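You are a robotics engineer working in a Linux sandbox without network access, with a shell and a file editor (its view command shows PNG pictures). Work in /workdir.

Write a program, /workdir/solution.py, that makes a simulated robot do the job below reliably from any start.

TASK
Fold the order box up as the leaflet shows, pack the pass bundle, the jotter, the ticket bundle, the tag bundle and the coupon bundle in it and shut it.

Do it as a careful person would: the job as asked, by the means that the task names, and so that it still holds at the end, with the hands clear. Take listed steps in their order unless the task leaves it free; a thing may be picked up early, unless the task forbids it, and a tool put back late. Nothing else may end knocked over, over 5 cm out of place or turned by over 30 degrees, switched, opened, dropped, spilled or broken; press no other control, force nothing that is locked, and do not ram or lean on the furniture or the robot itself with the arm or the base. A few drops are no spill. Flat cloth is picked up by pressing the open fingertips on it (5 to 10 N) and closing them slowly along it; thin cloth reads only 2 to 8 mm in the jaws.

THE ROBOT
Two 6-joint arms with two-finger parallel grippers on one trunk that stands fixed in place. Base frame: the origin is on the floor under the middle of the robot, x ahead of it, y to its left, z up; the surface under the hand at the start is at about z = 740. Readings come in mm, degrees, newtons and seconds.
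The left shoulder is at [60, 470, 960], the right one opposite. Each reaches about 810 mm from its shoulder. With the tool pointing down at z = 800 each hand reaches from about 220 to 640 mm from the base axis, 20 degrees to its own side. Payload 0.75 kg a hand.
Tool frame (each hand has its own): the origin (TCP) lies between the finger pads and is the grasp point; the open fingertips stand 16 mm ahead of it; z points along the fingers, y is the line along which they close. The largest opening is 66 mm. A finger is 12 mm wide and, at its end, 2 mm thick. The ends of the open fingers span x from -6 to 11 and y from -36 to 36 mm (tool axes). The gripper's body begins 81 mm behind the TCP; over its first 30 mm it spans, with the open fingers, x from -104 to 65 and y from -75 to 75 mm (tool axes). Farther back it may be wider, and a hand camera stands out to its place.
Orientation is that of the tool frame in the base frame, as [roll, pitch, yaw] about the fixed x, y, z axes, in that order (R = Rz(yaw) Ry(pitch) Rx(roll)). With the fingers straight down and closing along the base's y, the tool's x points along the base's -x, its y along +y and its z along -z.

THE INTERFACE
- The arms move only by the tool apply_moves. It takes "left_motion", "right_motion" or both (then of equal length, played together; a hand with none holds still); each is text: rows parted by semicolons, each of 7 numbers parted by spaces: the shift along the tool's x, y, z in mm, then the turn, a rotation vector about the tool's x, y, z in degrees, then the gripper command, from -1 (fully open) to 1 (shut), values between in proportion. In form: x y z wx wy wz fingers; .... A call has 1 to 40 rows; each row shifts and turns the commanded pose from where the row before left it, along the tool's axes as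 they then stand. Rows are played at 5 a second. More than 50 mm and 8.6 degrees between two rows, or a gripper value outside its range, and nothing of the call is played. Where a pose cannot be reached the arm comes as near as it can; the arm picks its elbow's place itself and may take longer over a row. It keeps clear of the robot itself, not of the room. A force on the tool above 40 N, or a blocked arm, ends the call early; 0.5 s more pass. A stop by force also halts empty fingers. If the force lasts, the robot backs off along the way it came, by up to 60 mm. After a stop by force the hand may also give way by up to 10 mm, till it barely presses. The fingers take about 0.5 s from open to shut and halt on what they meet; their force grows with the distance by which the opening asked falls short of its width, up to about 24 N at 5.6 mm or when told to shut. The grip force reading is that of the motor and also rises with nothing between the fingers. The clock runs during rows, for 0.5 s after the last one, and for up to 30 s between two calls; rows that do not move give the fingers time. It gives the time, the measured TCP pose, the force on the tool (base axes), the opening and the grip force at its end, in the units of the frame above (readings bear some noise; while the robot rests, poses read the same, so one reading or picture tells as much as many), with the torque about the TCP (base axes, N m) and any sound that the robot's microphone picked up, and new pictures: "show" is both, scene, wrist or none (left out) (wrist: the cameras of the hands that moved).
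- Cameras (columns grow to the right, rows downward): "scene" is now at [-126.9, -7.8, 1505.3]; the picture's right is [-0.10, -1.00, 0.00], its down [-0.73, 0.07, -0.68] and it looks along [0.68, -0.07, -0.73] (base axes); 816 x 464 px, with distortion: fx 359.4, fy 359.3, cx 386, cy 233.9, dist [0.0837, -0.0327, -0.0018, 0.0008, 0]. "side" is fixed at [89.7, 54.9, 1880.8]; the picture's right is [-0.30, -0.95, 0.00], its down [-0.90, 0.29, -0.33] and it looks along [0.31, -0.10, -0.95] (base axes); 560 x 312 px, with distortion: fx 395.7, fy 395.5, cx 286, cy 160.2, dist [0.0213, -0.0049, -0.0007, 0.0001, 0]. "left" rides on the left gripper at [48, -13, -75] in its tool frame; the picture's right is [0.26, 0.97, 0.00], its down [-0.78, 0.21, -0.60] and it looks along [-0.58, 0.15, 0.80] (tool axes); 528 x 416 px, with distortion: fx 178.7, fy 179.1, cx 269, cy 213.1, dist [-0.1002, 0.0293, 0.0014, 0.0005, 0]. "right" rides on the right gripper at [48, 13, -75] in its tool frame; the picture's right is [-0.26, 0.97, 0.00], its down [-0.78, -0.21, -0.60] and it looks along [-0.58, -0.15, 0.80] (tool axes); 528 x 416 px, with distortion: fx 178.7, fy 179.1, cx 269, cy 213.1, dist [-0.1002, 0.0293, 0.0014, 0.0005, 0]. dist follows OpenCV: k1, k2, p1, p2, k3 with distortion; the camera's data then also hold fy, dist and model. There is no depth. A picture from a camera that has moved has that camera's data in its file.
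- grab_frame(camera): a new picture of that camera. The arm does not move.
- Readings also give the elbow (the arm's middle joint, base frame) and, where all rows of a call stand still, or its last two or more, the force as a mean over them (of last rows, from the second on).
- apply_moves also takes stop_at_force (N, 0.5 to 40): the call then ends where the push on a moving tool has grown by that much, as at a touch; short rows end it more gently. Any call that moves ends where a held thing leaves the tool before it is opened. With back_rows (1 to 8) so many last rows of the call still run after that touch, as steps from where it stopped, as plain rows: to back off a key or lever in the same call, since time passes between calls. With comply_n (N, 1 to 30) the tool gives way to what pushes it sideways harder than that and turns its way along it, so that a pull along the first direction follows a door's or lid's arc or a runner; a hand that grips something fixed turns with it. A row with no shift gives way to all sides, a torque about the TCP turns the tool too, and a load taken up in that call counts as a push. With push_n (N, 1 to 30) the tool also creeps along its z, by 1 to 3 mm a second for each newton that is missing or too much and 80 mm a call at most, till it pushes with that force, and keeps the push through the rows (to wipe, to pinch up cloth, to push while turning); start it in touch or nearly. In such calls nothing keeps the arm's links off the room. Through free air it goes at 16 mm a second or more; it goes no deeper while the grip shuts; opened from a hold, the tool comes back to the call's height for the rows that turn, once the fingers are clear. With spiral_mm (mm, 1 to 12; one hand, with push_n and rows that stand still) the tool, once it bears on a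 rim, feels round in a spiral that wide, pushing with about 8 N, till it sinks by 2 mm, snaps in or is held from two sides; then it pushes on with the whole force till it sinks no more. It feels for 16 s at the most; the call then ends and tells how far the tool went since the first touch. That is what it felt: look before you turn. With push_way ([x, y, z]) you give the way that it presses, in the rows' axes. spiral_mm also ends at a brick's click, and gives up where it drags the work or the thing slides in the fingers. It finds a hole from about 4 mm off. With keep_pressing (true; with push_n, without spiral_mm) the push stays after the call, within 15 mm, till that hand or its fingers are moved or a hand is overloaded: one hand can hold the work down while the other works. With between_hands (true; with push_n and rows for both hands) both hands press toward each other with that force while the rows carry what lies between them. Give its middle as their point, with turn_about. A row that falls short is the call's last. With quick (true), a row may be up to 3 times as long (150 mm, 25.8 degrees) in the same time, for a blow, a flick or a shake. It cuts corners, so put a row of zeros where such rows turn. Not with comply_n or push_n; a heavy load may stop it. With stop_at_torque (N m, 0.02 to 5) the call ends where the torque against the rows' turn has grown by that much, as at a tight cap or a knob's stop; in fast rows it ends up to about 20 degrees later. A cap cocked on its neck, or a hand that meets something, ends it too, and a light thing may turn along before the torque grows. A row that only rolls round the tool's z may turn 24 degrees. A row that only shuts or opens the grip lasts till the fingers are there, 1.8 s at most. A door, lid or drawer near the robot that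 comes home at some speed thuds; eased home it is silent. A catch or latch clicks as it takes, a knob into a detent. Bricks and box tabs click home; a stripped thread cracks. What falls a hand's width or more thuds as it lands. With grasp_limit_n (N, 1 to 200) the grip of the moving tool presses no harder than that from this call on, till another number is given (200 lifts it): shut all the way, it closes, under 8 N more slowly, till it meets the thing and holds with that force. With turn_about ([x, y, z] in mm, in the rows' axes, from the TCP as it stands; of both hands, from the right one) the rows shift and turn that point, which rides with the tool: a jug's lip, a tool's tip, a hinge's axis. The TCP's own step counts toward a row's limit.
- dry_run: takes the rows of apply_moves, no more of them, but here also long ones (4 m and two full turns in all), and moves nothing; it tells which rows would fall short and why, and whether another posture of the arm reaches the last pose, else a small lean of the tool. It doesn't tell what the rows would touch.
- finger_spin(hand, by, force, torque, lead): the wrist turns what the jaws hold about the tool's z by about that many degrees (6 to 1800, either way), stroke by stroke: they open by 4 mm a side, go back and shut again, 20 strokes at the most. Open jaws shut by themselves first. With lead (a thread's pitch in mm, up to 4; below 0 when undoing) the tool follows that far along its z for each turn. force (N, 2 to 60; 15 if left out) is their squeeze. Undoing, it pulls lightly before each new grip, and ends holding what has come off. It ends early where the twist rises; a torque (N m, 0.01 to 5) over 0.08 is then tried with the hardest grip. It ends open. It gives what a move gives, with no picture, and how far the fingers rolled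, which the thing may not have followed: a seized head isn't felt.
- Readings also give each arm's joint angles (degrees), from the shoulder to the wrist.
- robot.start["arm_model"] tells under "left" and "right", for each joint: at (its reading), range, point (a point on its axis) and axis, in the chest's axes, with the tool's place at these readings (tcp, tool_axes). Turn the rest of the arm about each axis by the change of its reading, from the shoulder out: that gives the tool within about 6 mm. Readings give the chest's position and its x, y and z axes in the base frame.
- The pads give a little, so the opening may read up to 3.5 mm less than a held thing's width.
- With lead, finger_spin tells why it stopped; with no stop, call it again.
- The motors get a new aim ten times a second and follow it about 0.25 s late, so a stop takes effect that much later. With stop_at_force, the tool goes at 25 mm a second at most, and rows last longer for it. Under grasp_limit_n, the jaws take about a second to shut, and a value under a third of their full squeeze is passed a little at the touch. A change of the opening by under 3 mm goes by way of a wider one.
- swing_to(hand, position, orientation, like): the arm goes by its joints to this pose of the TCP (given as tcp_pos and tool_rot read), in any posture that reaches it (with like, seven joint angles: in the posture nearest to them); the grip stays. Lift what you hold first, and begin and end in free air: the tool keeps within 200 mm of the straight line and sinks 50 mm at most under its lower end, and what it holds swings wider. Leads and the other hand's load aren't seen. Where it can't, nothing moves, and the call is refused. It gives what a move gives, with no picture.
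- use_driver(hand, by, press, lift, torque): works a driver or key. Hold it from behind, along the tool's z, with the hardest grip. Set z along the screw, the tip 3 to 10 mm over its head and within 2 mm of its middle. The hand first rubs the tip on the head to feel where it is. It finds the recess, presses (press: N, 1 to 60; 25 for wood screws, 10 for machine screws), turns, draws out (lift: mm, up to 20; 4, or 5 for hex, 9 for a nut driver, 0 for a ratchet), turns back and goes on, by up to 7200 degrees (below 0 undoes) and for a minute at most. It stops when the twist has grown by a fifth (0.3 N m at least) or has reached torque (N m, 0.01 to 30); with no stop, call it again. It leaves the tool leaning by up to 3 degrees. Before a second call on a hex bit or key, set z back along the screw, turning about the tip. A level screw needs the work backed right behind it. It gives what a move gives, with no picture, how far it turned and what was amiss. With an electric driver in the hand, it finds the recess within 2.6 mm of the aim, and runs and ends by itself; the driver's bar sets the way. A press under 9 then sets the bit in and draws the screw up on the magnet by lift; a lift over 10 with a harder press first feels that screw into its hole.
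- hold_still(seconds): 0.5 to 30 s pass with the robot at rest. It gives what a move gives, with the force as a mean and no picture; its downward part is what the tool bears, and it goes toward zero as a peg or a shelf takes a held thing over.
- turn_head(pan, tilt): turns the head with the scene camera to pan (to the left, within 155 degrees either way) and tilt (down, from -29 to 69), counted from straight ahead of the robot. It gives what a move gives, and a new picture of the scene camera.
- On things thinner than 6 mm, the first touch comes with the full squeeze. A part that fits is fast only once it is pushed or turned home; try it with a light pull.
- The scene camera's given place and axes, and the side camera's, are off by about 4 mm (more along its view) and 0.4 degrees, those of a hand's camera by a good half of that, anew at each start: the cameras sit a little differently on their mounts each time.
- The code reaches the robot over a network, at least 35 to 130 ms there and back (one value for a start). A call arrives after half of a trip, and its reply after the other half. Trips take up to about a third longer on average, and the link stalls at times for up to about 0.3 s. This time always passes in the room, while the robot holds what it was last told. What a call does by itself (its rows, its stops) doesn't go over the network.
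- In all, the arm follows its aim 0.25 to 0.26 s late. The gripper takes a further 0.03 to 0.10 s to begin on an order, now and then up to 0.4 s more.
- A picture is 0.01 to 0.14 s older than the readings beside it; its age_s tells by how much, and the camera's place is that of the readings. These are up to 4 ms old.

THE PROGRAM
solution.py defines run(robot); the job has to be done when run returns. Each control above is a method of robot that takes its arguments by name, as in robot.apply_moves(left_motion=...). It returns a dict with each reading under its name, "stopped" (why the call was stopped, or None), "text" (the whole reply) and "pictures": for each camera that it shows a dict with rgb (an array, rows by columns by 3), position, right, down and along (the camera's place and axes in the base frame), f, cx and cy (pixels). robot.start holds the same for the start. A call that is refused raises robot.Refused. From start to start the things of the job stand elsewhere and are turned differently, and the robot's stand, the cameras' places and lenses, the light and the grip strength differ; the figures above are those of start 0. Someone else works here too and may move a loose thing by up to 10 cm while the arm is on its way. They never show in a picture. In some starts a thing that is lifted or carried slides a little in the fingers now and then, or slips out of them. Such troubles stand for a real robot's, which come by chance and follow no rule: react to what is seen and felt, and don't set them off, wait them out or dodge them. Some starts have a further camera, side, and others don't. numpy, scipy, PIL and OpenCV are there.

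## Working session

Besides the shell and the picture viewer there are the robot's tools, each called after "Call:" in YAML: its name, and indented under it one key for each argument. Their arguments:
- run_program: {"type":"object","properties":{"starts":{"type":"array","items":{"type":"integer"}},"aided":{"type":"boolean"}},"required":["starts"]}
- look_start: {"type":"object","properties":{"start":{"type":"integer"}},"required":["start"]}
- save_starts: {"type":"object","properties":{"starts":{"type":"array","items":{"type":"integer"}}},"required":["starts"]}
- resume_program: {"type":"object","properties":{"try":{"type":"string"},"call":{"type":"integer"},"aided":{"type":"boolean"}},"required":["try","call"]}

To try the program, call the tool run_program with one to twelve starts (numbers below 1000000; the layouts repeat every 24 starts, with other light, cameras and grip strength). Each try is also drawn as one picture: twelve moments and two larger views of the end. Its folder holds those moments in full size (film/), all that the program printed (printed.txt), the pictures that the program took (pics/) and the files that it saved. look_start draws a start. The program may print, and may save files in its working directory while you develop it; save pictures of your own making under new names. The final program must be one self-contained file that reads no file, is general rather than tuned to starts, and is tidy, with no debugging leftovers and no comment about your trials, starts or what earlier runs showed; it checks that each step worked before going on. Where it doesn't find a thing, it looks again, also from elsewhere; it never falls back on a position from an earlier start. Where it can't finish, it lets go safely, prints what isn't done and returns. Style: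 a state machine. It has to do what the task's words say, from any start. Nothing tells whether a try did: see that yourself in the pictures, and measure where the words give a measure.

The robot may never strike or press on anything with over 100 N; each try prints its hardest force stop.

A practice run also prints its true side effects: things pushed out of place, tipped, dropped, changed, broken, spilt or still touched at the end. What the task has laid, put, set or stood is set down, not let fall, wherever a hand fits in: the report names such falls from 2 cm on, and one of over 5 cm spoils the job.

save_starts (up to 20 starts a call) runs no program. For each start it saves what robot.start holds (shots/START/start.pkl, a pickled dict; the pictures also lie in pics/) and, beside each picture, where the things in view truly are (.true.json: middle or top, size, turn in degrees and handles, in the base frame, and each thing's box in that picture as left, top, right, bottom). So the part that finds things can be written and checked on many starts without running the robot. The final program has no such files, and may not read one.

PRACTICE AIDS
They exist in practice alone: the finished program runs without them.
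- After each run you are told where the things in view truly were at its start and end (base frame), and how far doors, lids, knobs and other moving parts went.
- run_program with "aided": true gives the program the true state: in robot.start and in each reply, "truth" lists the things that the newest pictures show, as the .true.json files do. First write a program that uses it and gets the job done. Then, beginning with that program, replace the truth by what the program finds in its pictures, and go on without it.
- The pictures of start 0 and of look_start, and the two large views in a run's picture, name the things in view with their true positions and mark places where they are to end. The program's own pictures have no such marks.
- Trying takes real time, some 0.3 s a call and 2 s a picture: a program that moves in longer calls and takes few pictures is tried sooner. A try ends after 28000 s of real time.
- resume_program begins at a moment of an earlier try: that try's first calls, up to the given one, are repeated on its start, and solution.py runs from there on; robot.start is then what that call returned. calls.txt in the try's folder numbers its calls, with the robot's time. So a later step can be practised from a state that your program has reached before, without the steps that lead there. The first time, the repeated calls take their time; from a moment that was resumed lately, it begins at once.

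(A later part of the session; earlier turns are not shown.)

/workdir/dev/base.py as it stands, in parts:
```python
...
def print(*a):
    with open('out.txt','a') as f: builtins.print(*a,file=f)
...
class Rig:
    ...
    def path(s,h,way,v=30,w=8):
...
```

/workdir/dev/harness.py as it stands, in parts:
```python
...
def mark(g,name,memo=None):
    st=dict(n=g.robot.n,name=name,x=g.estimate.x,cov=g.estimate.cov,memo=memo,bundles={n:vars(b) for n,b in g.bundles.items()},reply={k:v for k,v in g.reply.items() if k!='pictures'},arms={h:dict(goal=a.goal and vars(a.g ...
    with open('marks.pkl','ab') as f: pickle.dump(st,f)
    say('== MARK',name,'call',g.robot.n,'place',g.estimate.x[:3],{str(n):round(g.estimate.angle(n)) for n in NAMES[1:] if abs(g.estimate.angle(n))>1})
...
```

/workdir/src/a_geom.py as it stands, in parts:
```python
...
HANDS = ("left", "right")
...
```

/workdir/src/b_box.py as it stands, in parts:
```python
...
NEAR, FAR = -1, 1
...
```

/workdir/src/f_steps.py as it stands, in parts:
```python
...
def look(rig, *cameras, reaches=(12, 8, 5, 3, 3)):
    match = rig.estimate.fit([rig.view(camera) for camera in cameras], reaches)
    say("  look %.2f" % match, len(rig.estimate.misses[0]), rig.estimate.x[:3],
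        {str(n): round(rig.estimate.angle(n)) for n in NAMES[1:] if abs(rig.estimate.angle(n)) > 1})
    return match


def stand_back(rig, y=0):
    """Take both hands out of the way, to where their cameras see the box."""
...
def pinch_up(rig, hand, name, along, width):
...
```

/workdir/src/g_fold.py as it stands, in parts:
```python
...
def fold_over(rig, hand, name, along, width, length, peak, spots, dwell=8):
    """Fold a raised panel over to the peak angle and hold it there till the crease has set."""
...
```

```bash
cd /workdir; cat src/c_vision.py src/c_wbundles.py
```

```text
# ------------------------------------------------------------------ seeing

class View:
    """One picture with its camera's data and the arms' readings."""

    def __init__(self, camera, picture, reply):
        self.camera = camera
        self.rgb = np.asarray(picture["rgb"])
        self.position = np.array(picture["position"], float)
        self.axes = np.array([picture["right"], picture["down"], picture["along"]], float).T
        self.focal = vec(picture["f"], picture.get("fy", picture["f"]))
        self.centre = vec(picture["cx"], picture["cy"])
        self.dist = picture.get("dist", [0] * 5)
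        self.tools = {hand: read_pose(reply, hand) for hand in HANDS}
        self.joints = {hand: joint_angles(hand, *self.tools[hand]) for hand in HANDS}
        self.gaps = {hand: reply[hand + "_finger_gap"] for hand in HANDS}
        smooth = cv2.GaussianBlur(self.rgb.astype(np.float32), (0, 0), 0.7)
        self.light = smooth.mean(2)
        self.warmth = (smooth[..., 0] - smooth[..., 2]) / (3 * self.light + 30)

    def project(self, pose, points):
        local = (points - pose[0]) @ pose[1]
        depth = np.maximum(local[..., 2], 1)
        x, y = local[..., 0] / depth, local[..., 1] / depth
        k1, k2, p1, p2, k3 = self.dist
        r2 = np.minimum(x * x + y * y, 5)
        scale = 1 + r2 * (k1 + r2 * (k2 + r2 * k3))
        u = x * scale + 2 * p1 * x * y + p2 * (r2 + 2 * x * x)
        v = y * scale + 2 * p2 * x * y + p1 * (r2 + 2 * y * y)
        return np.stack([u, v], -1) * self.focal + self.centre

    def shows(self, pose, points, border=4):
        pixels = self.project(pose, points)
        size = vec(*self.light.shape[::-1])
        ahead = unit(points - pose[0]) @ pose[1][:, 2] > 0.45
        return ahead & (pixels > border).all(-1) & (pixels < size - 1 - border).all(-1)


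def sample(image, pixels):
    return map_coordinates(image, [pixels[..., 1], pixels[..., 0]], order=1, mode="nearest")


def hand_spheres(gap):
    """The gripper as spheres (x, y, z, radius) in its tool frame."""
    spheres = [(0, y, -93, 24) for y in (-60, -30, 0, 30, 60)]
    spheres += [(0, 0, z, 38) for z in (-120, -155, -190)]
    spheres += [(-50, 0, -120, 24), (-84, 0, -116, 30)]
    for s in (-1, 1):
        for z in (13, 7, 0, -8, -17, -27, -38, -50, -65):
            taper = min(16 - z, 70) / 74
            spheres.append((3, s * (gap / 2 + 1 + 8 * taper), z, 5.5 + 15 * taper))
    return np.array(spheres, float)


PLACE, ANGLES = slice(0, 3), slice(3, 17)
ARM = {"left": slice(17, 26), "right": slice(26, 35)}
MOUNT = {"left": slice(35, 41), "right": slice(41, 47), "scene": slice(47, 53), "side": slice(53, 59)}
JITTER = vec(0.15, 0.15, 0.15, 0.06, 0.06, 0.06)
EDGE_NOISE, EDGE_BIAS = 0.8, 0.5


def slot(name):
    return 2 + NAMES.index(name)


class Estimate:
    """Box place, crease angles and the errors of arms and cameras, with their covariance.

    It is kept up to date by fitting the model's outline to the card's outline in pictures.
    """

    def __init__(self):
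        self.x = np.zeros(59)
        spread = np.zeros(59)
        spread[PLACE] = 10, 10, 3
        spread[ANGLES] = 0.05
        for hand in HANDS:
            spread[ARM[hand]] = 1.2, 0.6, 0.6, 2.5, 2.5, 2.5, 1.5, 1.5, 1.2
            spread[MOUNT[hand]] = 1.5, 1.5, 2.5, 0.2, 0.2, 0.2
        for camera in ("scene", "side"):
            spread[MOUNT[camera]] = 3, 3, 6, 0.35, 0.35, 0.35
        self.cov = np.diag(spread**2)

    def angle(self, name):
        return self.x[slot(name)]

    def suppose(self, name, angle, spread):
        """Take a crease to be at this angle, give or take the spread."""
        i = slot(name)
        self.x[i] = angle
        self.cov[i, :] = self.cov[:, i] = 0
        self.cov[i, i] = spread**2

    def loosen(self, shift, yaw):
        """Allow for the box having slid and turned."""
        self.cov[PLACE, PLACE] += np.diag([shift**2, shift**2, yaw**2])

    def frames(self, x=None):
        x = self.x if x is None else x
        return panel_frames(x[PLACE], x[ANGLES])

    def arm(self, hand, joints, x=None):
        """Where the tool and the joints truly are at these joint readings."""
        error = (self.x if x is None else x)[ARM[hand]]
        position, axes, points, _ = chain(hand, joints + error[:6])
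        return position + error[6:], axes, points + error[6:]

    def reading(self, hand, position, axes):
        """The joint readings at which the tool truly has this pose."""
        error = self.x[ARM[hand]]
        return joint_angles(hand, position - error[6:], axes) - error[:6]

    def camera(self, view, x=None, jitter=np.zeros(6)):
        x = self.x if x is None else x
        position, axes = view.position, view.axes
        if view.camera in HANDS:
            read_position, read_axes = view.tools[view.camera]
            true_position, true_axes, _ = self.arm(view.camera, view.joints[view.camera], x)
            change = true_axes @ read_axes.T
            position, axes = true_position + change @ (position - read_position), change @ axes
        error = x[MOUNT[view.camera]] + jitter
        return position + axes @ error[:3], axes @ turn(error[3:])

    def robot_hides(self, view, eye, points, margin):
        """Which points lie behind (or in line with) a part of the robot."""
        spheres = []
        for hand in HANDS:
            position, axes, joints = self.arm(hand, view.joints[hand])
            local = hand_spheres(view.gaps[hand])
            if hand == view.camera:
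                local = local[local[:, 2] > -70]
            else:
                local = np.vstack([local, (50, 0, -80, 30)])
                local[:, 3] += margin
                for a, b in (joints[1:3], joints[2:4]):
                    spheres += [(*(a + (b - a) * t), 42 + margin) for t in np.linspace(0, 1, 8)]
            spheres += list(np.c_[position + local[:, :3] @ axes.T, local[:, 3] + 1])
        spheres = np.array(spheres)
        centres = spheres[:, :3] - eye
        along = unit(points - eye) @ centres.T
        miss = (centres**2).sum(1) - along**2
        return ((along > 0) & (miss < spheres[:, 3]**2)).any(1)

    def outline(self, view, x, jitter, reach):
        """The model's edge points that this view should show against something other than card."""
        frames = self.frames(x)
        pose = self.camera(view, x, jitter)
        axes = np.array([frames[name][0] for name in NAMES])[RIM_PANEL]
        origins = np.array([frames[name][1] for name in NAMES])[RIM_PANEL]
        carry = lambda v: np.einsum("nij,nj->ni", axes, v)
        normals, faces = carry(RIM_NORMAL), axes[:, :, 2]
        sight = unit(pose[0] - origins - carry(RIM_POINT))
        facing, edge_on = (faces * sight).sum(1), (normals * sight).sum(1)
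        local = RIM_POINT - np.outer(np.sign(facing * edge_on), UP) * CARD / 2
        points = origins + carry(local)
        tangents = np.cross(faces, normals)
        outward = unit(np.cross(tangents, sight))
        outward *= np.sign((outward * normals).sum(1))[:, None]
        keep = view.shows(pose, points)
        scale = np.linalg.norm(points - pose[0], axis=1)[:, None] / view.focal[0]
        for step in (1.5, 2 + reach / 2):
            rays = unit(points + outward * (0.7 + scale * step) - pose[0])
            keep &= np.isinf(card_depth(frames, pose[0], rays))
        keep &= ~self.robot_hides(view, pose[0], points, 4 + reach / 2)
        keep &= (points[:, 0] - 180) * (pose[0][2] - 833) > (180 - pose[0][0]) * (833 - points[:, 2])
        pixels = view.project(pose, points)
        across = unit(view.project(pose, points + tangents) - pixels)[:, ::-1] * [1, -1]
        across *= np.sign((across * (view.project(pose, points + outward) - pixels)).sum(1))[:, None]
        return RIM_PANEL[keep], local[keep], pixels[keep], across[keep]

    @staticmethod
    def edge_offsets(view, pixels, across, reach):
        """How far out along each normal the card ends, and whether an edge was found there."""
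        steps = np.arange(-reach - 1, reach + 1.01, 0.5)
        profile = sample(view.warmth, pixels[:, None] + steps[:, None] * across[:, None])
        drop = profile[:, :-4] - profile[:, 4:]
        steps = steps[2:-2]
        best = (drop * (1 - 0.4 * (steps / reach)**2)).argmax(1)
        peak = drop[np.arange(len(best)), best]
        weight = np.maximum(drop - 0.6 * peak[:, None], 0) * (abs(steps - steps[best, None]) <= 2)
        offsets = (weight * steps).sum(1) / (weight.sum(1) + 1e-9) + EDGE_BIAS
        return offsets, (peak > 0.03) & (best > 0) & (best < len(steps) - 1)

    def fit(self, views, reaches=(8, 5, 3, 3)):
        """Fit the estimate to the views; gives the share of the outline that then matches."""
        size = len(self.x)
        total = size + 6 * len(views)
        prior = np.zeros((total, total))
        prior[:size, :size] = np.linalg.inv(self.cov)
        prior[size:, size:] = np.diag(np.tile(JITTER, len(views))**-2.0)
        mean = np.r_[self.x, np.zeros(total - size)]
        state = mean.copy()
        for reach in reaches:
            terms = [self.linearise(view, state, size + 6 * k, reach) for k, view in enumerate(views)]
            slopes, offsets, found = (np.concatenate(part) for part in zip(*terms))
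            step = np.zeros(total)
            for width in (reach, reach / 2, reach / 4, max(reach / 6, 0.6)):
                misses = offsets - slopes @ step
                weights = found / (1 + (misses / width)**2)**2 / EDGE_NOISE**2
                information = prior + slopes.T @ (slopes * weights[:, None])
                step = np.linalg.solve(information, slopes.T @ (weights * offsets) + prior @ (mean - state))
            state += step
            self.x = state[:size].copy()
        self.cov = np.linalg.inv(information)[:size, :size]
        self.misses = misses, found
        return np.mean(found & (abs(misses) < 1.5)) if len(found) else 0.0

    def linearise(self, view, state, first, reach):
        """Edge offsets in one view and their slopes by the state."""
        size, own = len(self.x), slice(first, first + 6)
        panel, local, pixels, across = self.outline(view, state[:size], state[own], reach)

        def placed(s):
            frames = self.frames(s)
            axes = np.array([frames[name][0] for name in NAMES])[panel]
            return np.array([frames[name][1] for name in NAMES])[panel] + np.einsum("nij,nj->ni", axes, local)

        points, pose = placed(state), self.camera(view, state, state[own])
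        parts = [PLACE, ANGLES, MOUNT[view.camera], own, ARM.get(view.camera, slice(0, 0))]
        slopes = np.zeros((len(panel), len(state)))
        for i in np.r_[tuple(parts)]:
            nudged = state.copy()
            nudged[i] += 0.01
            if i < ANGLES.stop:
                moved = view.project(pose, placed(nudged))
            else:
                moved = view.project(self.camera(view, nudged, nudged[own]), points)
            slopes[:, i] = ((moved - pixels) * across).sum(1) / 0.01
        return (slopes, *self.edge_offsets(view, pixels, across, reach))


def top_view(estimate, view, height, xs, ys):
    """The picture redrawn on a level plane (rows along x), and where the plane is seen."""
    points = np.stack([*np.meshgrid(xs, ys, indexing="ij"), np.full((len(xs), len(ys)), height)], -1)
    pose = estimate.camera(view)
    pixels = view.project(pose, points).astype(np.float32)
    seen = view.shows(pose, points, 1)
    seen &= ~estimate.robot_hides(view, pose[0], points.reshape(-1, 3), 8).reshape(seen.shape)
    seen &= (points[..., 0] - 180) * (pose[0][2] - 833) > (180 - pose[0][0]) * (833 - height)
    return cv2.remap(view.rgb, pixels[..., 0], pixels[..., 1], cv2.INTER_LINEAR).astype(np.float32), seen


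def find_blank(estimate, view):
    """Place (x, y, yaw) of the flat blank in a wide view, and how well it matches (0 to 1)."""
    cell = 5.0
    xs, ys = np.arange(-200, 1100, cell), np.arange(-750, 750, cell)
    rgb, seen = top_view(estimate, view, TABLE + CARD, xs, ys)
    warmth = (rgb[..., 0] - rgb[..., 2]) / (rgb.sum(2) + 30)
    middle = seen & (abs(xs - 430) < 200)[:, None] & (abs(ys) < 450)
    table, card = np.percentile(warmth[middle], (25, 88))
    vote = (np.clip((warmth - table) / (card - table), 0, 1) * 2 - 1) * seen
    grid = np.stack(np.meshgrid(*[np.arange(-80, 81) * cell] * 2, indexing="ij"), -1)
    best = (-1, None)
    for yaw in range(-180, 180, 4):
        flat = grid @ rz(yaw)[:2, :2]
        inside = np.any([panel.contains(flat, 1.5) for panel in PANELS.values()], 0).astype(np.uint8)
        shape = 2.0 * inside - cv2.dilate(inside, np.ones((9, 9), np.uint8))
        scores = cv2.matchTemplate(vote.astype(np.float32), shape.astype(np.float32), cv2.TM_CCORR)
        i, j = np.unravel_index(scores.argmax(), scores.shape)
        score = scores[i, j] / abs(shape).sum()
        if score > best[0]:
            best = score, vec(xs[i + 80], ys[j + 80], yaw)
    return best[1], best[0]


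# ----------------------------------------------------- seeing the bundles
# Colours are differences from the table's, on the scales of log_colours().

BUNDLE_HEIGHT = 16.0
BUNDLES = {
    "pass bundle": (89, 51, (-0.28, 0.02, -0.05, 0.12)),
    "jotter": (89, 51, (0.04, 0.02, 0.13, 0.2)),
    "ticket bundle": (90, 45, (0.13, -0.36, -0.02, 0.12)),
    "tag bundle": (80, 45, (0.46, 0.52, 0.02, 0.12)),
    "coupon bundle": (80, 40, (0.03, 0.44, -0.08, 0.12)),
}
BAND_COLOUR = (0.46, 0.22, -0.07, 0.03)
ON_TABLE = (0, 0, -0.03, 0.07), (1, 1, 1, 0.8)            # the ground's colour, and the scales' weights
ON_CARD = (0.5, 0.14, -0.45, 0), (1, 1, 0.35, 0)


def log_colours(rgb, cell):
    """Warmth, greenness, lightness and fine print; a colour cast only adds a constant to them."""
    r, g, b = np.moveaxis(np.log(rgb + 10), -1, 0)
    light = (r + g + b) / 3
    size = 2 * int(5 / cell) + 1
    strokes = cv2.morphologyEx(light, cv2.MORPH_BLACKHAT, np.ones((size, size), np.uint8))
    return np.stack([r - b, 1.2 * (2 * g - r - b), 0.8 * (light + strokes),
                     cv2.GaussianBlur(np.minimum(3 * strokes, 0.5), (0, 0), 4 / cell)])


def bundle_regions(name, offsets, cell, parallax):
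    """Soft masks of the ground round a bundle, its top, its band and the sides that show, in its own axes."""
    length, width, _ = BUNDLES[name]

    def patch(middle, *half):
        return np.clip((half - abs(offsets - middle)) / cell + 0.5, 0, 1).prod(-1)

    top, band = patch(0, length / 2, width / 2), patch((0.277 * length, 0), 0.1 * length, width / 2)
    whole, around = (np.max([patch(t * parallax, length / 2 + rim, width / 2 + rim) for t in (0, 0.5, 1)], 0)
                     for rim in (0, 10))
    return np.float32([around - whole, top - band, band, whole - top])


def match_bundle(estimate, view, name, centre, reach, cell, yaws, floor=0.0, ground=ON_TABLE):
    """The place (x, y, yaw) within reach of the centre where the bundle matches best, and how well (0 to 1)."""
    eye = estimate.camera(view)[0]
    parallax = (eye[:2] - centre[:2]) * min(BUNDLE_HEIGHT / (eye[2] - TABLE - floor), 0.2)
    pad = int((68 + np.linalg.norm(parallax)) / cell)
    xs, ys = (c + cell * np.arange(-int(reach / cell) - pad, int(reach / cell) + pad + 1) for c in centre[:2])
    rgb, seen = top_view(estimate, view, TABLE + floor + BUNDLE_HEIGHT, xs, ys)
    seen &= cv2.blur(rgb.mean(2), (3, 3)) > 0.18 * np.percentile(view.light, 75)
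    colours = log_colours(rgb, cell) * seen * np.reshape(ground[1], (4, 1, 1))
    shape = [next_fast_len(n) for n in seen.shape]
    layers = rfft2(np.float32([seen, (colours**2).sum(0), *colours]), shape)
    colour = BUNDLES[name][2]
    palette = np.float32([ground[0], colour, BAND_COLOUR, (*colour[:2], colour[2] - 0.3, 0.15)]) * np.float32(ground[1])
    expected = palette[1:3] - palette[0]
    offsets = np.stack(np.meshgrid(*[cell * np.arange(pad, -pad - 1, -1)] * 2, indexing="ij"), -1)
    best = vec(*centre[:2], 0), 0.0
    for yaw in yaws:
        own = rz(yaw)[:2, :2]
        regions = bundle_regions(name, offsets @ own, cell, parallax @ own)
        sums = irfft2(rfft2(regions, shape)[:, None] * layers, shape)[..., 2 * pad:len(xs), 2 * pad:len(ys)]
        counts, count = sums[:, 0], sums[:, 0].sum(0) + 1
        shown, drawn = sums[:, 2:].sum(0), np.tensordot(palette.T, counts, 1)
        shared = np.tensordot(palette, sums[:, 2:], 2) - (shown * drawn).sum(0) / count
        spread = sums[:, 1].sum(0) + np.tensordot((palette**2).sum(1), counts, 1) - (shown**2 + drawn**2).sum(0) / count
        means = sums[:3, 2:] / (counts[:3, None] + 1)
        steps = means[1:] - means[0]
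        likeness = np.tensordot(expected, steps, 2) / np.sqrt((expected**2).sum() * (steps**2).sum((0, 1)) + 1e-6)
        visible = np.min(counts[:3] / regions[:3].sum((1, 2))[:, None, None], 0)
        scores = 2 * shared / (spread + 0.1) * np.maximum(likeness, 0)**4 * np.clip(visible / 0.45, 0, 1)
        i, j = np.unravel_index(scores.argmax(), scores.shape)
        if scores[i, j] > best[1]:
            best = vec(xs[i + pad], ys[j + pad], yaw), scores[i, j]
    return best


def spot_bundle(estimate, view, name, centres, reach, yaws, **where):
    """Search coarsely round each of the centres, then finely."""
    place, _ = max((match_bundle(estimate, view, name, centre, reach, 4.0, yaws, **where) for centre in centres),
                   key=lambda found: found[1])
    return match_bundle(estimate, view, name, place, 7, 1.0, place[2] + np.arange(-12, 13, 2), **where)
```

```bash
cd /workdir; cat src/g_pack.py src/h_lid.py
```

```text
# ------------------------------------------------------ handling the bundles

BERTHS = {      # x, y and yaw in the box's frame, and the height of what the bundle rests on
    "pass bundle": (39, 13, 90, CARD),
    "jotter": (39, 13, 90, CARD + BUNDLE_HEIGHT),
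    "ticket bundle": (-42, 13, 90, CARD),
    "tag bundle": (-42, 13, 90, CARD + BUNDLE_HEIGHT),
    "coupon bundle": (-3, -61, 0, CARD),
}
TABLE_TILES = [vec(x, y) for x in (340, 600) for y in (-520, -260, 0, 260, 520)]
SURE = 0.4
GRIP_HEIGHT = 2.5


class Bundle:
    """Where a bundle lies: x, y and yaw, and the height of what it rests on."""

    def __init__(self, name, place, floor=0.0):
        self.name, self.place, self.floor = name, place, floor
        self.length, self.width = BUNDLES[name][:2]

    def distance(self, points):
        """The least level distance of the points from the bundle."""
        local = abs((points[:, :2] - self.place[:2]) @ rz(self.place[2])[:2, :2]) - (self.length / 2, self.width / 2)
        return (np.linalg.norm(np.maximum(local, 0), axis=1) + np.minimum(local.max(1), 0)).min()

    def points(self):
        grid = np.stack(np.meshgrid(*[np.linspace(-0.5, 0.5, 7)] * 2), -1).reshape(-1, 2) * (self.length, self.width)
        return self.place[:2] + grid @ rz(self.place[2])[:2, :2].T

    def grip(self, lean, flip, reverse, shift, tilt=0):
        """The open gripper astride the bundle."""
        along = rz(self.place[2] + reverse)
        height = TABLE + self.floor + GRIP_HEIGHT + 5 * np.sin(lean * RAD) + 0.2 * abs(tilt)
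        point = vec(*self.place[:2], height) + along @ vec(shift + 5 * np.tan(lean * RAD), 0, 0)
        return at_tip(point, along @ rx(tilt) @ ry(-lean) @ DOWN @ rz(flip), min(self.width + 15, WIDEST))


def berth(rig, name):
    x, y, yaw, floor = BERTHS[name]
    return Bundle(name, vec(*box_point(rig, x, y, 0)[:2], rig.estimate.x[2] + yaw), floor)


def in_tray(rig, point):
    """How far the point lies inside the tray's walls (below zero: outside)."""
    local = abs((point[:2] - rig.estimate.x[:2]) @ box_axes(rig)[:2, :2]) - (SIDE_X, WALL_Y)
    return -np.linalg.norm(np.maximum(local, 0)) - min(local.max(), 0)


def floor_under(rig, name, place):
    """The height of what a bundle at this place rests on."""
    for other in rig.bundles.values():
        if other.name != name and other.floor < BUNDLE_HEIGHT and other.distance(place[None]) < -3:
            return other.floor + BUNDLE_HEIGHT
    above = vec(*place[:2], TABLE + 300)
    return CARD if np.isfinite(card_depth(rig.estimate.frames(), above, -UP[None])[0]) else 0.0


def see_bundle(rig, view, name, centres, reach=132, floor=0.0, yaws=range(-180, 180, 12)):
    """The bundle as this view shows it near one of the centres, on the table or on the card; else None."""
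    near_card = [centre for centre in centres if in_tray(rig, centre) > -300 - reach]
    found = [spot_bundle(rig.estimate, view, name, around, reach, yaws, floor=floor, ground=ground)
             for around, ground in ((centres, ON_TABLE), (near_card, ON_CARD)) if around]
    place, score = max(found, key=lambda pair: pair[1])
    rival = max(match_bundle(rig.estimate, view, other, place, 12, 3.0, place[2] + vec(0, 180), floor, ground)[1]
                for other in BUNDLES if other != name for ground in (ON_TABLE, ON_CARD))
    say("  see", name, view.camera, place, "%.2f rival %.2f" % (score, rival), [round(float(f[1]), 2) for f in found], errs(rig, name, place))
    return Bundle(name, place, floor_under(rig, name, place)) if score > max(SURE, rival) else None


def find_bundles(rig, names):
    """Look for the bundles from the head and, as long as one is missing, with the hands' cameras."""
    def search(view, centres):
        for name in names:
            if name not in rig.bundles:
                bundle = see_bundle(rig, view, name, centres)
                if bundle:
                    rig.bundles[name] = bundle
        return all(name in rig.bundles for name in names)

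    for name in names:
        rig.bundles.pop(name, None)
    travel(rig, {hand: rest_pose(hand) for hand in HANDS})
    if search(rig.view("scene"), TABLE_TILES):
        return
    for hand, x, y in (("left", 430, 380), ("right", 430, -400), ("left", *rig.estimate.x[:2]),
                       ("right", 560, -330), ("left", 560, 300), ("right", 330, -220), ("left", 330, 250)):
        target = vec(x, y, TABLE)
        travel(rig, {hand: looking(hand, target, 300, 12, heading(hand, target)), OTHER[hand]: rest_pose(OTHER[hand])})
        if search(rig.view(hand), [target[:2] + corner for corner in product((-125, 125), repeat=2)]):
            return
    raise Trouble("the %s is nowhere to be seen" % next(name for name in names if name not in rig.bundles))


def transfers(rig, bundle, target):
    """The best hand for taking the bundle to the target, with its score and its two grips."""
    others = [other for other in rig.bundles.values() if other.name != bundle.name and other.floor > bundle.floor - 8]
    ways = []
    for lean, flip, reverse, shift, tilt in product((0, 10, 20), (0, 180), (0, 180), (0, -15, 15), (0, -5, 5)):
        grip = bundle.grip(lean, flip, reverse, shift, tilt)
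        tips = np.array([grip.tip(finger) for finger in (-1, 1)])
        crowding = max([11 - other.distance(tips) for other in others] + [0])
        cost = lean / 4 + abs(shift) / 4 + abs(tilt) + crowding
        ways += [(cost, [grip, target.grip(lean, flip, turned, shift)]) for turned in (0, 180)]
    best = {}
    for hand in HANDS:
        swivel = lambda poses: np.ptp([joint_angles(hand, p.position, p.axes)[5] for p in poses])
        options = [(cost + swivel(poses) / 100, poses) for cost, poses in ways
                   if min(reach_margin(hand, p.position, p.axes) for p in poses) > 2]
        best[hand] = ranked(rig, hand, options, 12)[0] if options else (-99, None)
    hand = max(HANDS, key=lambda hand: best[hand][0])
    say("  transfer", bundle.name, hand, round(best[hand][0]))
    return (hand, *best[hand])


def draw_nearer(rig, bundle):
    """Press the fingertips on a bundle that lies too far off to be gripped and draw it toward the shoulder."""
    hand = "left" if bundle.place[1] > 0 else "right"
    top = vec(*bundle.place[:2], TABLE + bundle.floor + BUNDLE_HEIGHT)
    direction = heading(hand, top)
    things = np.vstack([card_spheres(rig.estimate.frames())[:, :2]]
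                       + [other.points() for other in rig.bundles.values() if other.name != bundle.name])
    ways = []
    for swerve, length, lean in product((0, -25, 25, -50, 50), (70, 45), (30, 40, 50)):
        shift = rz(direction + swerve) @ vec(-length, 0, 0)
        room = min(Bundle(bundle.name, bundle.place + shift * t).distance(things) for t in (0.5, 1))
        start = resting_on(top, leaning(direction, lean), 14, 9)
        drag = start.force + 5 * unit(shift)
        ways.append((lean / 5 + shift[0] / 10 - min(room, 15) / 2, [start, start.but(force=drag), start.but(shift, force=drag)]))
    poses = choose(rig, {hand: ways})[hand]
    travel(rig, {hand: hover(poses[0], 20), OTHER[hand]: rest_pose(OTHER[hand])}, 100)
    press_down(rig, hand, poses[0])
    rig.move({hand: poses[1:]}, speed=10)
    rig.move({hand: [hover(poses[-1], 0), hover(poses[-1], 30)]}, speed=10)
    bundle.place[:2] += (poses[-1].position - poses[0].position)[:2]


def take_bundle(rig, hand, bundle, grip):
    """Feel for the floor beside the bundle and close the fingers on it just above."""
    travel(rig, {hand: hover(grip, 25)}, 60)
    grip = grip.but(shortfall(rig, hand))
    rig.move({hand: [hover(grip, 6), hover(grip, -4)]}, speed=6)
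    height = rig.now(hand).position[2] - grip.position[2] + GRIP_HEIGHT
    say("  touch %.1f" % height, rig.reply[hand + "_wrist_force"])
    if height > 9.5:
        raise Trouble("a finger came down on something beside the %s" % bundle.name)
    grip = hover(grip, height)
    rig.move({hand: [grip, grip, grip.but(gap=bundle.width - 9)]}, wait=2)
    if abs(rig.reply[hand + "_finger_gap"] - bundle.width + 1) > 3.5:
        raise Trouble("the fingers did not close on the %s" % bundle.name)


def carry_way(rig, hand, start, end):
    """Poses from one grip to the other: low over the table, and just over the walls of the tray."""
    poses = []
    for pose in [start] + transit(hand, start, end, 20):
        clear = -in_tray(rig, pose.tip()) if rig.estimate.angle("front") > 45 else np.inf
        height = TABLE + GRIP_HEIGHT + np.interp(clear, (70, 110), (66, 28))
        poses.append(within_reach(hand, pose.but(UP * (height - pose.tip()[2]), gap=start.gap, force=(0, 0, 1))))
    return poses


def put_bundle(rig, hand, bundle, grip, target, leave):
    """Carry the bundle over, allow for how it then sits in the fingers, and set it down."""
    way = carry_way(rig, hand, rig.goal(hand), leave)
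    low = max(sum(pose.tip()[2] < TABLE + 35 for pose in way), 1)
    rig.move({hand: way[:low]}, speed=25, carrying=True)
    now = rig.now(hand)
    middle = now.position + now.axes @ grip.axes.T @ (vec(*bundle.place[:2], TABLE + bundle.floor) - grip.position)
    lengthwise = unit(now.axes[:, 0] * (1, 1, 0))
    yaw = np.arctan2(lengthwise[1], lengthwise[0]) / RAD
    held = see_bundle(rig, rig.view(hand), bundle.name, [middle], 24, middle[2] - TABLE, (yaw, yaw + 180))
    slid = (held.place - middle)[:2] @ lengthwise[:2] if held else 0
    say("  slid %.1f" % slid)
    leave = leave.but(-slid * unit(leave.axes[:, 0] * (1, 1, 0)), gap=way[0].gap)
    rig.move({hand: carry_way(rig, hand, way[low - 1], leave) + [hover(leave, 22), hover(leave, 9)]}, speed=22, carrying=True)
    leave = leave.but(shortfall(rig, hand))
    rig.move({hand: [hover(leave, 6), leave.but(force=(0, 0, -3))]}, speed=3)
    say("  down", rig.now(hand).position - leave.position)
    free = leave.but(gap=bundle.width + 6)
    rig.move({hand: [free]}, wait=2)
    rig.move({hand: [hover(free, 20), hover(free, 55 - target.floor),
                     within_reach(hand, hover(free, 95 - target.floor).but(gap=WIDEST))]}, speed=15, wait=1)


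def back_off(rig):
    """Set down whatever is held, open the fingers and take both hands up and away."""
    for hand in HANDS:
        pose = rig.now(hand)
        rig.arms[hand].restart(pose)
        pose = pose.but(gap=min(pose.gap + 10, WIDEST))
        rig.move({hand: [pose, pose]})
        rig.move({hand: [within_reach(hand, hover(pose, max(TABLE + 100 - pose.tip()[2], 0)))]}, speed=15)
    travel(rig, {hand: rest_pose(hand) for hand in HANDS})


def move_bundle(rig, name, target_for):
    """Bring the bundle to its target, picking it up again as often as it slips or lands askew."""
    for _ in range(9):
        if name not in rig.bundles:
            find_bundles(rig, [name])
        bundle, target = rig.bundles[name], target_for(rig, name)
        miss = np.linalg.norm((bundle.place - target.place)[:2]), abs(wrap(bundle.place[2] - target.place[2], 180))
        if miss[0] < 7 and miss[1] < 7:
            bundle.floor = target.floor
            return
        try:
            hand, score, grips = transfers(rig, bundle, target)
            if score < -8:
                draw_nearer(rig, bundle)
                continue
            travel(rig, {hand: within_reach(hand, hover(grips[0], 85)).but(gap=WIDEST), OTHER[hand]: rest_pose(OTHER[hand])}, 100)
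            seen = see_bundle(rig, rig.view(hand), name, [bundle.place], floor=bundle.floor)
            if not seen:
                raise Trouble("the %s is not where it was" % name)
            rig.bundles[name] = seen
            taker, score, grips = transfers(rig, seen, target)
            if np.linalg.norm((seen.place - bundle.place)[:2]) > 25 or taker != hand or score < -8:
                continue
            take_bundle(rig, hand, seen, grips[0])
            put_bundle(rig, hand, seen, grips[0], target, grips[1])
            del rig.bundles[name]
            seen = see_bundle(rig, rig.view(hand), name, [target.place], 40, target.floor)
            if seen:
                rig.bundles[name] = seen
        except Trouble as trouble:
            say("  TROUBLE", trouble)
            rig.bundles.pop(name, None)
            back_off(rig)
    raise Trouble("the %s could not be put in its place" % name)


def lid_point(rig, back, lid, x, along, depth):
    """A point of the lid at these crease angles: so far from its hinge and so far off its inner face."""
    hinge = vec(x, -WALL_Y, CARD / 2) + rx(-back) @ vec(0, LID_Y + WALL_Y, 0)
    return box_point(rig, *(hinge + rx(-back - lid) @ vec(0, -along, depth)))


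def lid_lifts(rig, top=75):
    """Ways to take a wing between the fingers and lift the lid by it."""
    box = box_axes(rig)

    def way(side, flip, first, last):
        def pose(total, gap):
            tilt = first + (last - first) * total / top
            point = lid_point(rig, 0.6 * total, 0.4 * total, side * (WING_X - 1.5), 110, 28)
            axes = box @ rx(-tilt) @ pointing((flip, 0, 0))
            return Pose(point - axes @ vec(3, 0, 8), axes, gap)
        return [pose(0, 40), *[pose(total, 0) for total in np.linspace(0, top, 9)], pose(top / 2, 0), pose(top / 2, 30)]

    return [((top - last + first) / 3, way(side, flip, first, last)) for side in (NEAR, FAR) for flip in (1, -1)
            for first in (-25, -35) for last in (20, 30, 40)]


def lid_pushes(rig, start):
    """Ways to get the fingertips behind the raised lid and push it over onto the box."""
    box = box_axes(rig)

    def way(swivel, last):
        poses = []
        for total in (start - 10, 45, 60, 75, 90, 105, 120, 135, 150, 160, 170, 175, 180):
            back = min(0.6 * total, 90)
            lean = np.interp(total, (75, 150), (50, last))
            axes = box @ leaning(90 - swivel * total / 180, lean)
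            point = lid_point(rig, back, total - back, 0, np.interp(total, (45, 120), (150, 115)), -CARD / 2)
            poses.append(at_tip(point, axes, 50))
        return [poses[0].but(box @ vec(0, -45, 0))] + poses

    return [(last / 10, way(swivel, last)) for swivel in (0, 20, 35) for last in (10, 20, 30)]


def braces(rig):
    """Ways to stand the left hand's fingertips against the front wall from outside."""
    box = box_axes(rig)
    return [(lean / 10, [at_tip(box_point(rig, 0, WALL_Y + 7, 20), box @ leaning(-90, lean), 56)]) for lean in (30, 40, 50)]
```

```bash
cd /workdir; for f in dev/harness.py dev/b.py dev/o.sh dev/sub.py dev/m.py dev/e9.py dev/e10.py dev/e11.py dev/e13.py dev/e14.py dev/e15.py dev/e16.py dev/e17.py; do echo "#### $f"; cat $f; done
```

```text
#### dev/harness.py
import builtins, pickle, base64, traceback
np.set_printoptions(precision=1,suppress=True,linewidth=200)
def say(*a):
    with open('out.txt','a') as f: builtins.print(*a,file=f)
VERBOSE=True
class Logged:
    def __init__(s,robot): s.r=robot; s.start=robot.start; s.Refused=robot.Refused; s.n=0; s.rig=None; s.last=robot.start; s.truth={}
    def __getattr__(s,name):
        fn=getattr(s.r,name)
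        def call(**kw):
            r=fn(**kw); s.n+=1
            if 'left_tcp_pos' in r: s.last=r
            d={k:v for k,v in {**s.last,**r}.items() if k!='pictures'}; d['n']=s.n; d['cams']={}; d['call']=name
            for c,p in (r.get('pictures') or {}).items():
                cv2.imwrite('c%03d_%s.png'%(s.n,c),p['rgb'][...,::-1]); d['cams'][c]={k:v for k,v in p.items() if k!='rgb'}
            g=s.rig; d['x']=g.estimate.x.copy()
            if d['cams']: d['cov']=g.estimate.cov.astype(np.float32)
            d['goal']={h:a.goal and vars(a.goal) for h,a in g.arms.items()}; d['cmd']={h:a.command for h,a in g.arms.items()}
            with open('log.pkl','ab') as f: pickle.dump(d,f)
            extra=[l[:200] for l in r['text'].split('\n') if not l.startswith(('t:','left_','right_','chest','head','left joints','right joints','stopped'))]
            if name!='grab_frame' and (VERBOSE or r['stopped'] or extra):
              for h in HANDS:
                if h+'_motion' in kw or kw.get('hand')==h:
                    p,R,_=g.estimate.arm(h,joint_angles(h,*read_pose(r,h))); go=g.arms[h].goal; B=rz(g.estimate.x[2]); o=vec(*g.estimate.x[:2],TABLE)
                    if go: say(s.n,'t%.0f'%r['t'],h[0],'tip',(p+R@tip_offset(0,0)-o)@B,'err',(p-go.position)@B,'%.1f'%np.linalg.norm(rotvec(R@go.axes.T)),'F',np.array(r[h+'_wrist_force'])@B,'gap',r[h+'_finger_gap'],r[h+'_grip_force'],(r['stopped'] or '')[:70],extra or '')
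            if r.get('pictures') and 'truth' in r:
                t=r['truth']; th={x['name']:x for x in (t['things'] if isinstance(t,dict) else t)}; s.truth.update(th); b=th.get('order box')
                if VERBOSE or (VERBOSE is not None and 'scene' in r['pictures']): say('   TRUTH',s.n,list(d['cams']),b and (b['centre'],wrap(b['yaw']+180),b['tilt']),{n[10:].replace('right','near').replace('left','far'):x['now'] for n,x in th.items() if 'now' in x and abs(x['now'])>0.5})
            return r
        return call
def mark(g,name,memo=None):
    st=dict(n=g.robot.n,name=name,x=g.estimate.x,cov=g.estimate.cov,memo=memo,bundles={n:vars(b) for n,b in g.bundles.items()},reply={k:v for k,v in g.reply.items() if k!='pictures'},arms={h:dict(goal=a.goal and vars(a.goal),command=a.command,strain=a.strain,drag=a.drag) for h,a in g.arms.items()})
    with open('marks.pkl','ab') as f: pickle.dump(st,f)
    say('== MARK',name,'call',g.robot.n,'place',g.estimate.x[:3],{str(n):round(g.estimate.angle(n)) for n in NAMES[1:] if abs(g.estimate.angle(n))>1})
def restore(g):
    st=pickle.loads(base64.b64decode(RESUME)); g.robot.n=st['n']; g.estimate.x=st['x']; g.estimate.cov=st['cov']; g.reply=g.robot.last=st['reply']
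    for h,a in st['arms'].items():
        vars(g.arms[h]).update(a); g.arms[h].goal=a['goal'] and Pose(**a['goal'])
    for n,b in st.get('bundles',{}).items(): g.bundles[n]=Bundle(n,b['place'],b['floor'])
    return st
def run(robot):
    L=Logged(robot); g=Rig(L); L.rig=g
    st=restore(g) if RESUME else None
    try: experiment(g,st)
    except Exception: say(traceback.format_exc()[-900:])
def clearance(pl,pr):
    S=[]
    for p in (pl,pr):
        l=np.vstack([hand_spheres(p.gap),(50,0,-80,26)]); S.append(np.c_[p.position+l[:,:3]@p.axes.T,l[:,3]])
    return (np.linalg.norm(S[0][:,None,:3]-S[1][None,:,:3],axis=2)-S[0][:,3:]-S[1][:,3]).min()
def probe(g,cams=('scene','left','right'),tag=''):
    global VERBOSE
    v,VERBOSE=VERBOSE,None; g.robot.truth.clear()
    for c in cams: g.view(c)
    VERBOSE=v; th=g.robot.truth; b=th.get('order box')
    say('   PROBE',tag,g.robot.n,b and (b['centre'],wrap(b['yaw']+180),b['tilt']),{n[10:].replace('right','near').replace('left','far').replace('lid ',''):x['now'] for n,x in sorted(th.items()) if 'now' in x and abs(x['now']-89.5)>1 and abs(x['now'])>0.5})
def errs(g,name,place):
    t=g.robot.truth.get(name)
    if not t: return ''
    return 'off %s %.0f z%.0f tilt %s'%((place[:2]-t['centre'][:2])@rz(t['yaw'])[:2,:2],wrap(place[2]-t['yaw']),t['centre'][2]-748,t['tilt'])
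#### dev/b.py
#!/usr/bin/env python3
"b.py EXP.py [run markname]"
import sys,glob,os,base64; sys.path.insert(0,'/workdir/dev')
from v import *
res=None
if len(sys.argv)>2:
    d=rundir(sys.argv[2]); ms=[]
    with open(d+'/marks.pkl','rb') as f:
        while True:
            try: ms.append(pickle.load(f))
            except EOFError: break
    m=[m for m in ms if m['name']==sys.argv[3] or str(m['n'])==sys.argv[3]][-1]; res=base64.b64encode(pickle.dumps(m)).decode(); print('resume',os.path.basename(d),m['n'])
src=''.join(open(f).read() for f in sorted(glob.glob('/workdir/src/[a-y]_*.py')))+'RESUME=%r\n'%(res,)+open('/workdir/dev/harness.py').read()+open('/workdir/dev/'+sys.argv[1]).read()
compile(src,'solution.py','exec')
open('/workdir/solution.py','w').write(src)
#### dev/o.sh
#!/bin/bash
d=$(ls -d /workdir/runs/* | tail -1); [ -n "$1" ] && d=$(ls -d /workdir/runs/$1* | head -1); echo $d; cut -c1-250 $d/out.txt
#### dev/sub.py
def sub(f,a,b):
    f='/workdir/'+f; s=open(f).read(); assert a in s,(f,a); open(f,'w').write(s.replace(a,b))
def between(f,a,b,new):
    f='/workdir/'+f; s=open(f).read(); i=s.index(a); j=s.index(b,i+1) if b else len(s); open(f,'w').write(s[:i]+new+s[j:])
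#### dev/m.py
#!/usr/bin/env python3
"""m.py RUN name1 name2 ... : montage; scene pics are cropped"""
import sys,glob,os
from PIL import Image, ImageDraw
run=sys.argv[1]
d=sorted(glob.glob(f'/workdir/runs/{int(run):03d}_*'))[0] if run.isdigit() else run
crop=(230,130,610,400); ims=[]; cols=3; S=(528,416)
for n in sorted(sys.argv[2:],key=lambda a:"=" not in a):
    if n.startswith('crop='): crop=tuple(map(int,n[5:].split(','))); continue
    if n.startswith('cols='): cols=int(n[5:]); continue
    if n.startswith('size='): S=tuple(map(int,n[5:].split(','))); continue
    k=n.rstrip('slrd'); 
    for ch in n[len(k):]:
        cam={'s':'scene','l':'left','r':'right','d':'side'}[ch]
        f=(glob.glob(f'{d}/**/c{int(k):03d}_{cam}.png',recursive=True)+['none'])[0]
        if not os.path.exists(f): print('no',f); continue
        im=Image.open(f).convert('RGB')
        if cam=='scene': im=im.crop(crop)
        elif cam in('left','right'): im=im.rotate(180)
        im=im.resize(S,Image.LANCZOS).point(lambda v:int(255*(v/255)**0.8))
        ImageDraw.Draw(im).text((3,3),f'{k} {cam}',fill=(255,0,0)); ims.append(im)
W=Image.new('RGB',(S[0]*min(cols,len(ims)),S[1]*((len(ims)+cols-1)//cols)))
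for i,im in enumerate(ims): W.paste(im,(i%cols*S[0],i//cols*S[1]))
W.save('/workdir/pics/m.png')
#### dev/e9.py
VERBOSE=False
def experiment(g,st):
    global VERBOSE
    E=g.estimate
    for s,hand,al in ((NEAR,'right',-55),(FAR,'left',55)):
        name=('side',s)
        pinch_up(g,hand,name,al,51.1); stand_back(g); look(g,'scene',hand)
        fold_over(g,hand,name,al,51.1,176,150,HOLD_SPOTS[OTHER[hand]]); stand_back(g); look(g,'scene',*HANDS)
    mark(g,'sides')
    for hand,e in (('left',FRONT),('right',BACK)):
        for s in (NEAR,FAR):
            VERBOSE=(s==NEAR and e==FRONT)
            tuck_ear(g,hand,s,e); stand_back(g); look(g,'scene',*HANDS)
    mark(g,'ears')
#### dev/e10.py
VERBOSE=False
def experiment(g,st):
    global VERBOSE
    E=g.estimate
    for s in (NEAR,FAR):
        for e in (FRONT,BACK): E.suppose(('ear',s,e),-4,6)
    slide_box(g,vec(392,5,0)); mark(g,'sides2')
    for hand,e in (('left',FRONT),('right',BACK)):
        for s in (NEAR,FAR):
            VERBOSE=(s==NEAR and e==FRONT)
            turn_ear(g,hand,s,e); stand_back(g); look(g,'scene',*HANDS)
    mark(g,'ears')
#### dev/e11.py
VERBOSE=False
def experiment(g,st):
    global VERBOSE
    E=g.estimate
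    Q=choose(g,{'left':front_rolls(g,195)})['left']
    travel(g,{'left':hover(Q[0])},60)
    g.move({'left':Q[:7]},speed=7); VERBOSE=True
    g.move({'left':Q[7:12]},speed=5); g.view('right')
    g.move({'left':Q[12:14]},speed=3,wait=8); g.view('right'); g.move({'left':Q[14:15]},wait=5,grasp_limit_n=8); g.view('left')
    g.move({'left':[Q[15],hover(Q[15],60)]},speed=8,grasp_limit_n=200); g.view('right')
    VERBOSE=False
    let_go(g,'right')
    for n in ('front','top','inner',('side',1),('side',-1),('ear',1,1),('ear',-1,1)): E.suppose(n,90,2)
    E.loosen(4,2); stand_back(g); look(g,'scene',*HANDS); mark(g,'front')
#### dev/e13.py
VERBOSE=True
def experiment(g,st):
    E=g.estimate
    box=box_axes(g)
    def way(flip,pitch,f): 
        ax=box@pointing((flip,0,0),(0,pitch,0))
        return (abs(pitch)/3,[at_tip(box_point(g,0,87,54),ax,60,0,(0,0,-f))])
    P=choose(g,{'left':[way(f,p,8) for f in (1,-1) for p in (0,10,-10)]})['left'][0]
    travel(g,{'left':hover(P)})
    press_down(g,'left',P); g.view('left')
    for f in (14,20,28):
        g.move({'left':[P.but(force=(0,0,-f))]},wait=2); g.view('right')
    let_go(g,'left'); g.view('right')
    stand_back(g); look(g,'scene',*HANDS); mark(g,'seated')
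#### dev/e14.py
VERBOSE=False
def experiment(g,st):
    global VERBOSE
    E=g.estimate
    slide_box(g,vec(415,30,0),spots=((0,50),(0,-200))); mark(g,'slid')
    for name,al,w,L in ((('wing',NEAR),-250,43.4,165),(('wing',FAR),-250,43.4,165),('flap',0,43.3,174)):
        pinch_up(g,'right',name,al,w); stand_back(g,-120); look(g,'scene','right')
        VERBOSE=True
        fold_over(g,'right',name,al,w,L,158,[(0,0,-160),(2,0,-150),(4,0,-125)]); VERBOSE=False
        stand_back(g,-120); look(g,'scene',*HANDS); mark(g,str(name))
    mark(g,'wings')
#### dev/e15.py
VERBOSE=True
def experiment(g,st):
    global VERBOSE
    E=g.estimate
    ways=choose(g,{'right':lid_lifts(g),'left':holds(g,'left',HOLD_SPOTS['left'])}); P=ways['right']
    travel(g,{'right':P[0].but(-P[0].axes[:,2]*40),'left':hover(ways['left'][0])})
    take_places(g,{'left':ways['left']},True)
    g.move({'right':P[:1]},speed=10); g.move({'right':P[1:2]},wait=2); g.view('right')
    g.move({'right':P[2:6]},speed=10); g.view('scene')
    g.move({'right':P[6:10]},speed=10,wait=20); g.view('scene'); g.view('left')
    g.move({'right':P[6:9][::-1]+P[10:11]},speed=10); g.move({'right':P[-1:]},wait=1); g.view('scene')
    g.move({'right':[P[-1].but(-P[-1].axes[:,2]*50)]}); let_go(g,'left')
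    E.suppose('back',15,8); E.suppose('lid',8,8); E.loosen(3,1.5)
    VERBOSE=False
    stand_back(g,-120); look(g,'scene',*HANDS,reaches=(24,16,10,5,3,3)); mark(g,'lifted')
#### dev/e16.py
VERBOSE=True
def experiment(g,st):
    global VERBOSE
    E=g.estimate
    ways=choose(g,{'right':lid_pushes(g,20),'left':braces(g)}); P=ways['right']; B=ways['left'][0]
    travel(g,{'right':P[0],'left':B.but((0,15,0))},150)
    g.move({'left':[B],'right':P[1:2]},speed=10)
    g.move({'right':P[2:6]},speed=10); probe(g,tag='90')
    for k,t in ((6,105),(7,120),(8,135),(9,150),(10,160),(11,170),(12,175),(13,180)):
        g.move({'right':P[k:k+1]},speed=6); probe(g,tag=t)
    g.move({'right':[P[-1].but(force=(0,0,-10))]},wait=25); probe(g,tag='pressed')
    g.move({'right':[hover(P[-1],0),hover(P[-1],60)]},speed=5,wait=10); probe(g,tag='free')
    mark(g,'shut')
#### dev/e17.py
VERBOSE=False
def experiment(g,st):
    global VERBOSE
    E=g.estimate
    slide_box(g,vec(412,28,0),spots=((0,50),(0,-200)))
    find_bundles(g,list(BUNDLES))
    for n in BUNDLES: move_bundle(g,n,berth)
    stand_back(g); look(g,'scene',*HANDS); mark(g,'packed')
    b=g.robot.truth['order box inside']
    for n in BUNDLES: t=g.robot.truth[n]; say(n,(vec(*t['centre'])-b['top' if 'top' in b else 'centre'])@rz(b['yaw']+180),t['yaw']-b['yaw'],t['tilt'])
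```

```bash
cd /workdir; ls; ls pics | head -50; python3 - <<'E'
import json
t=json.load(open('shots/2/pics/000_scene.true.json')) if __import__('os').path.exists('shots/2/pics/000_scene.true.json') else None
import glob
print(glob.glob('shots/2/**',recursive=True))
if t:
    th=t['things'] if isinstance(t,dict) else t
    for x in th: print({k:v for k,v in x.items() if k not in('box',)})
E
```

```text
dev
pics
runs
shots
solution.py
src
start0
a.png
all0.png
all1.png
b.png
l0.png
l13.png
l2.png
l4.png
m.png
['shots/2/', 'shots/2/start.pkl', 'shots/2/pics', 'shots/2/pics/000_scene.png', 'shots/2/pics/000_left.json', 'shots/2/pics/000_left.png', 'shots/2/pics/000_side.true.json', 'shots/2/pics/000_scene.json', 'shots/2/pics/000_scene.true.json', 'shots/2/pics/000_right.true.json', 'shots/2/pics/000_right.png', 'shots/2/pics/000_left.true.json', 'shots/2/pics/000_side.json', 'shots/2/pics/000_right.json', 'shots/2/pics/000_side.png']
{'name': 'order box', 'centre': [411.0, 80.0, 741.0], 'size': [193.0, 183.0, 3.0], 'yaw': -172.0, 'tilt': 0, 'foot_top_z': [740.0, 743.0]}
{'name': 'pass bundle', 'centre': [373.0, 376.0, 748.0], 'size': [89.0, 51.0, 16.0], 'yaw': -28.0, 'tilt': 0, 'foot_top_z': [740.0, 756.0]}
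{'name': 'order box inside', 'top': [411.0, 78.0, 743.0], 'size': [166.0, 146.0], 'yaw': -172.0}
{'name': 'jotter', 'centre': [561.0, 384.0, 748.0], 'size': [89.0, 51.0, 16.0], 'yaw': 42.0, 'tilt': 0, 'foot_top_z': [740.0, 756.0]}
{'name': 'ticket bundle', 'centre': [626.0, -300.0, 748.0], 'size': [90.0, 45.0, 16.0], 'yaw': -62.0, 'tilt': 0, 'foot_top_z': [740.0, 756.0]}
{'name': 'tag bundle', 'centre': [332.0, -444.0, 748.0], 'size': [80.0, 45.0, 16.0], 'yaw': 96.0, 'tilt': 0, 'foot_top_z': [740.0, 756.0]}
{'name': 'coupon bundle', 'centre': [509.0, -386.0, 748.0], 'size': [80.0, 40.0, 16.0], 'yaw': -136.0, 'tilt': 0, 'foot_top_z': [740.0, 756.0]}
{'name': 'order box right lid wing', 'centre': [332.0, -166.0, 741.0], 'handles': [[318.0, -180.0, 741.0]], 'moves': 'turns', 'axis': [-0.14, 0.99, 0.0], 'pivot': [351.0, -160.0, 741.0], 'now': 0.0, 'shut_open': [90.0, 0.0]}
{'name': 'order box right front ear', 'centre': [274.0, 180.0, 741.0], 'handles': [[275.0, 203.0, 741.0]], 'moves': 'turns', 'axis': [0.99, 0.14, 0.0], 'pivot': [277.0, 150.0, 741.0], 'now': -0.0, 'shut_open': [90.0, 0.0]}
{'name': 'order box right back ear', 'centre': [306.0, -52.0, 741.0], 'handles': [[313.0, -74.0, 741.0]], 'moves': 'turns', 'axis': [-0.99, -0.14, 0.0], 'pivot': [301.0, -24.0, 741.0], 'now': 0.0, 'shut_open': [90.0, 0.0]}
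{'name': 'order box right side', 'centre': [289.0, 63.0, 741.0], 'moves': 'turns', 'axis': [-0.14, 0.99, 0.0], 'pivot': [315.0, 67.0, 741.0], 'now': 0.0, 'shut_open': [90.0, 0.0]}
{'name': 'order box front wall', 'centre': [394.0, 196.0, 741.0], 'moves': 'turns', 'axis': [0.99, 0.14, 0.0], 'pivot': [398.0, 171.0, 741.0], 'now': -0.0, 'shut_open': [90.0, 0.0]}
{'name': 'order box lid', 'centre': [442.0, -147.0, 741.0], 'moves': 'turns', 'axis': [-0.99, -0.14, 0.0], 'pivot': [430.0, -61.0, 741.0], 'now': 0.0, 'shut_open': [90.0, 0.0]}
{'name': 'order box wall top', 'centre': [390.0, 225.0, 741.0], 'moves': 'turns', 'axis': [0.99, 0.14, 0.0], 'pivot': [391.0, 221.0, 741.0], 'now': -0.0, 'shut_open': [90.0, 0.0]}
{'name': 'order box back wall', 'centre': [427.0, -36.0, 741.0], 'moves': 'turns', 'axis': [-0.99, -0.14, 0.0], 'pivot': [423.0, -11.0, 741.0], 'now': -0.0, 'shut_open': [90.0, 0.0]}
{'name': 'order box inner wall', 'centre': [387.0, 253.0, 741.0], 'handles': [[384.0, 270.0, 741.0]], 'moves': 'turns', 'axis': [0.99, 0.14, 0.0], 'pivot': [390.0, 228.0, 741.0], 'now': -0.0, 'shut_open': [90.0, 0.0]}
```

```bash
cd /workdir; cat > dev/e18.py <<'E'
VERBOSE=False
def experiment(g,st):
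    global VERBOSE
    E=g.estimate
    for name,al,w,L in ((('wing',NEAR),-250,43.4,165),(('wing',FAR),-250,43.4,165),('flap',0,43.3,174)):
        pinch_up(g,'right',name,al,w); stand_back(g,-120); look(g,'scene','right')
        fold_over(g,'right',name,al,w,L,158,[(0,0,-160),(2,0,-150),(4,0,-125)]); VERBOSE=False
        stand_back(g,-120); look(g,'scene',*HANDS); mark(g,str(name))
    mark(g,'wings')
E
python3 dev/b.py e18.py 42 packed
```

```text
resume 042_start2 275
```

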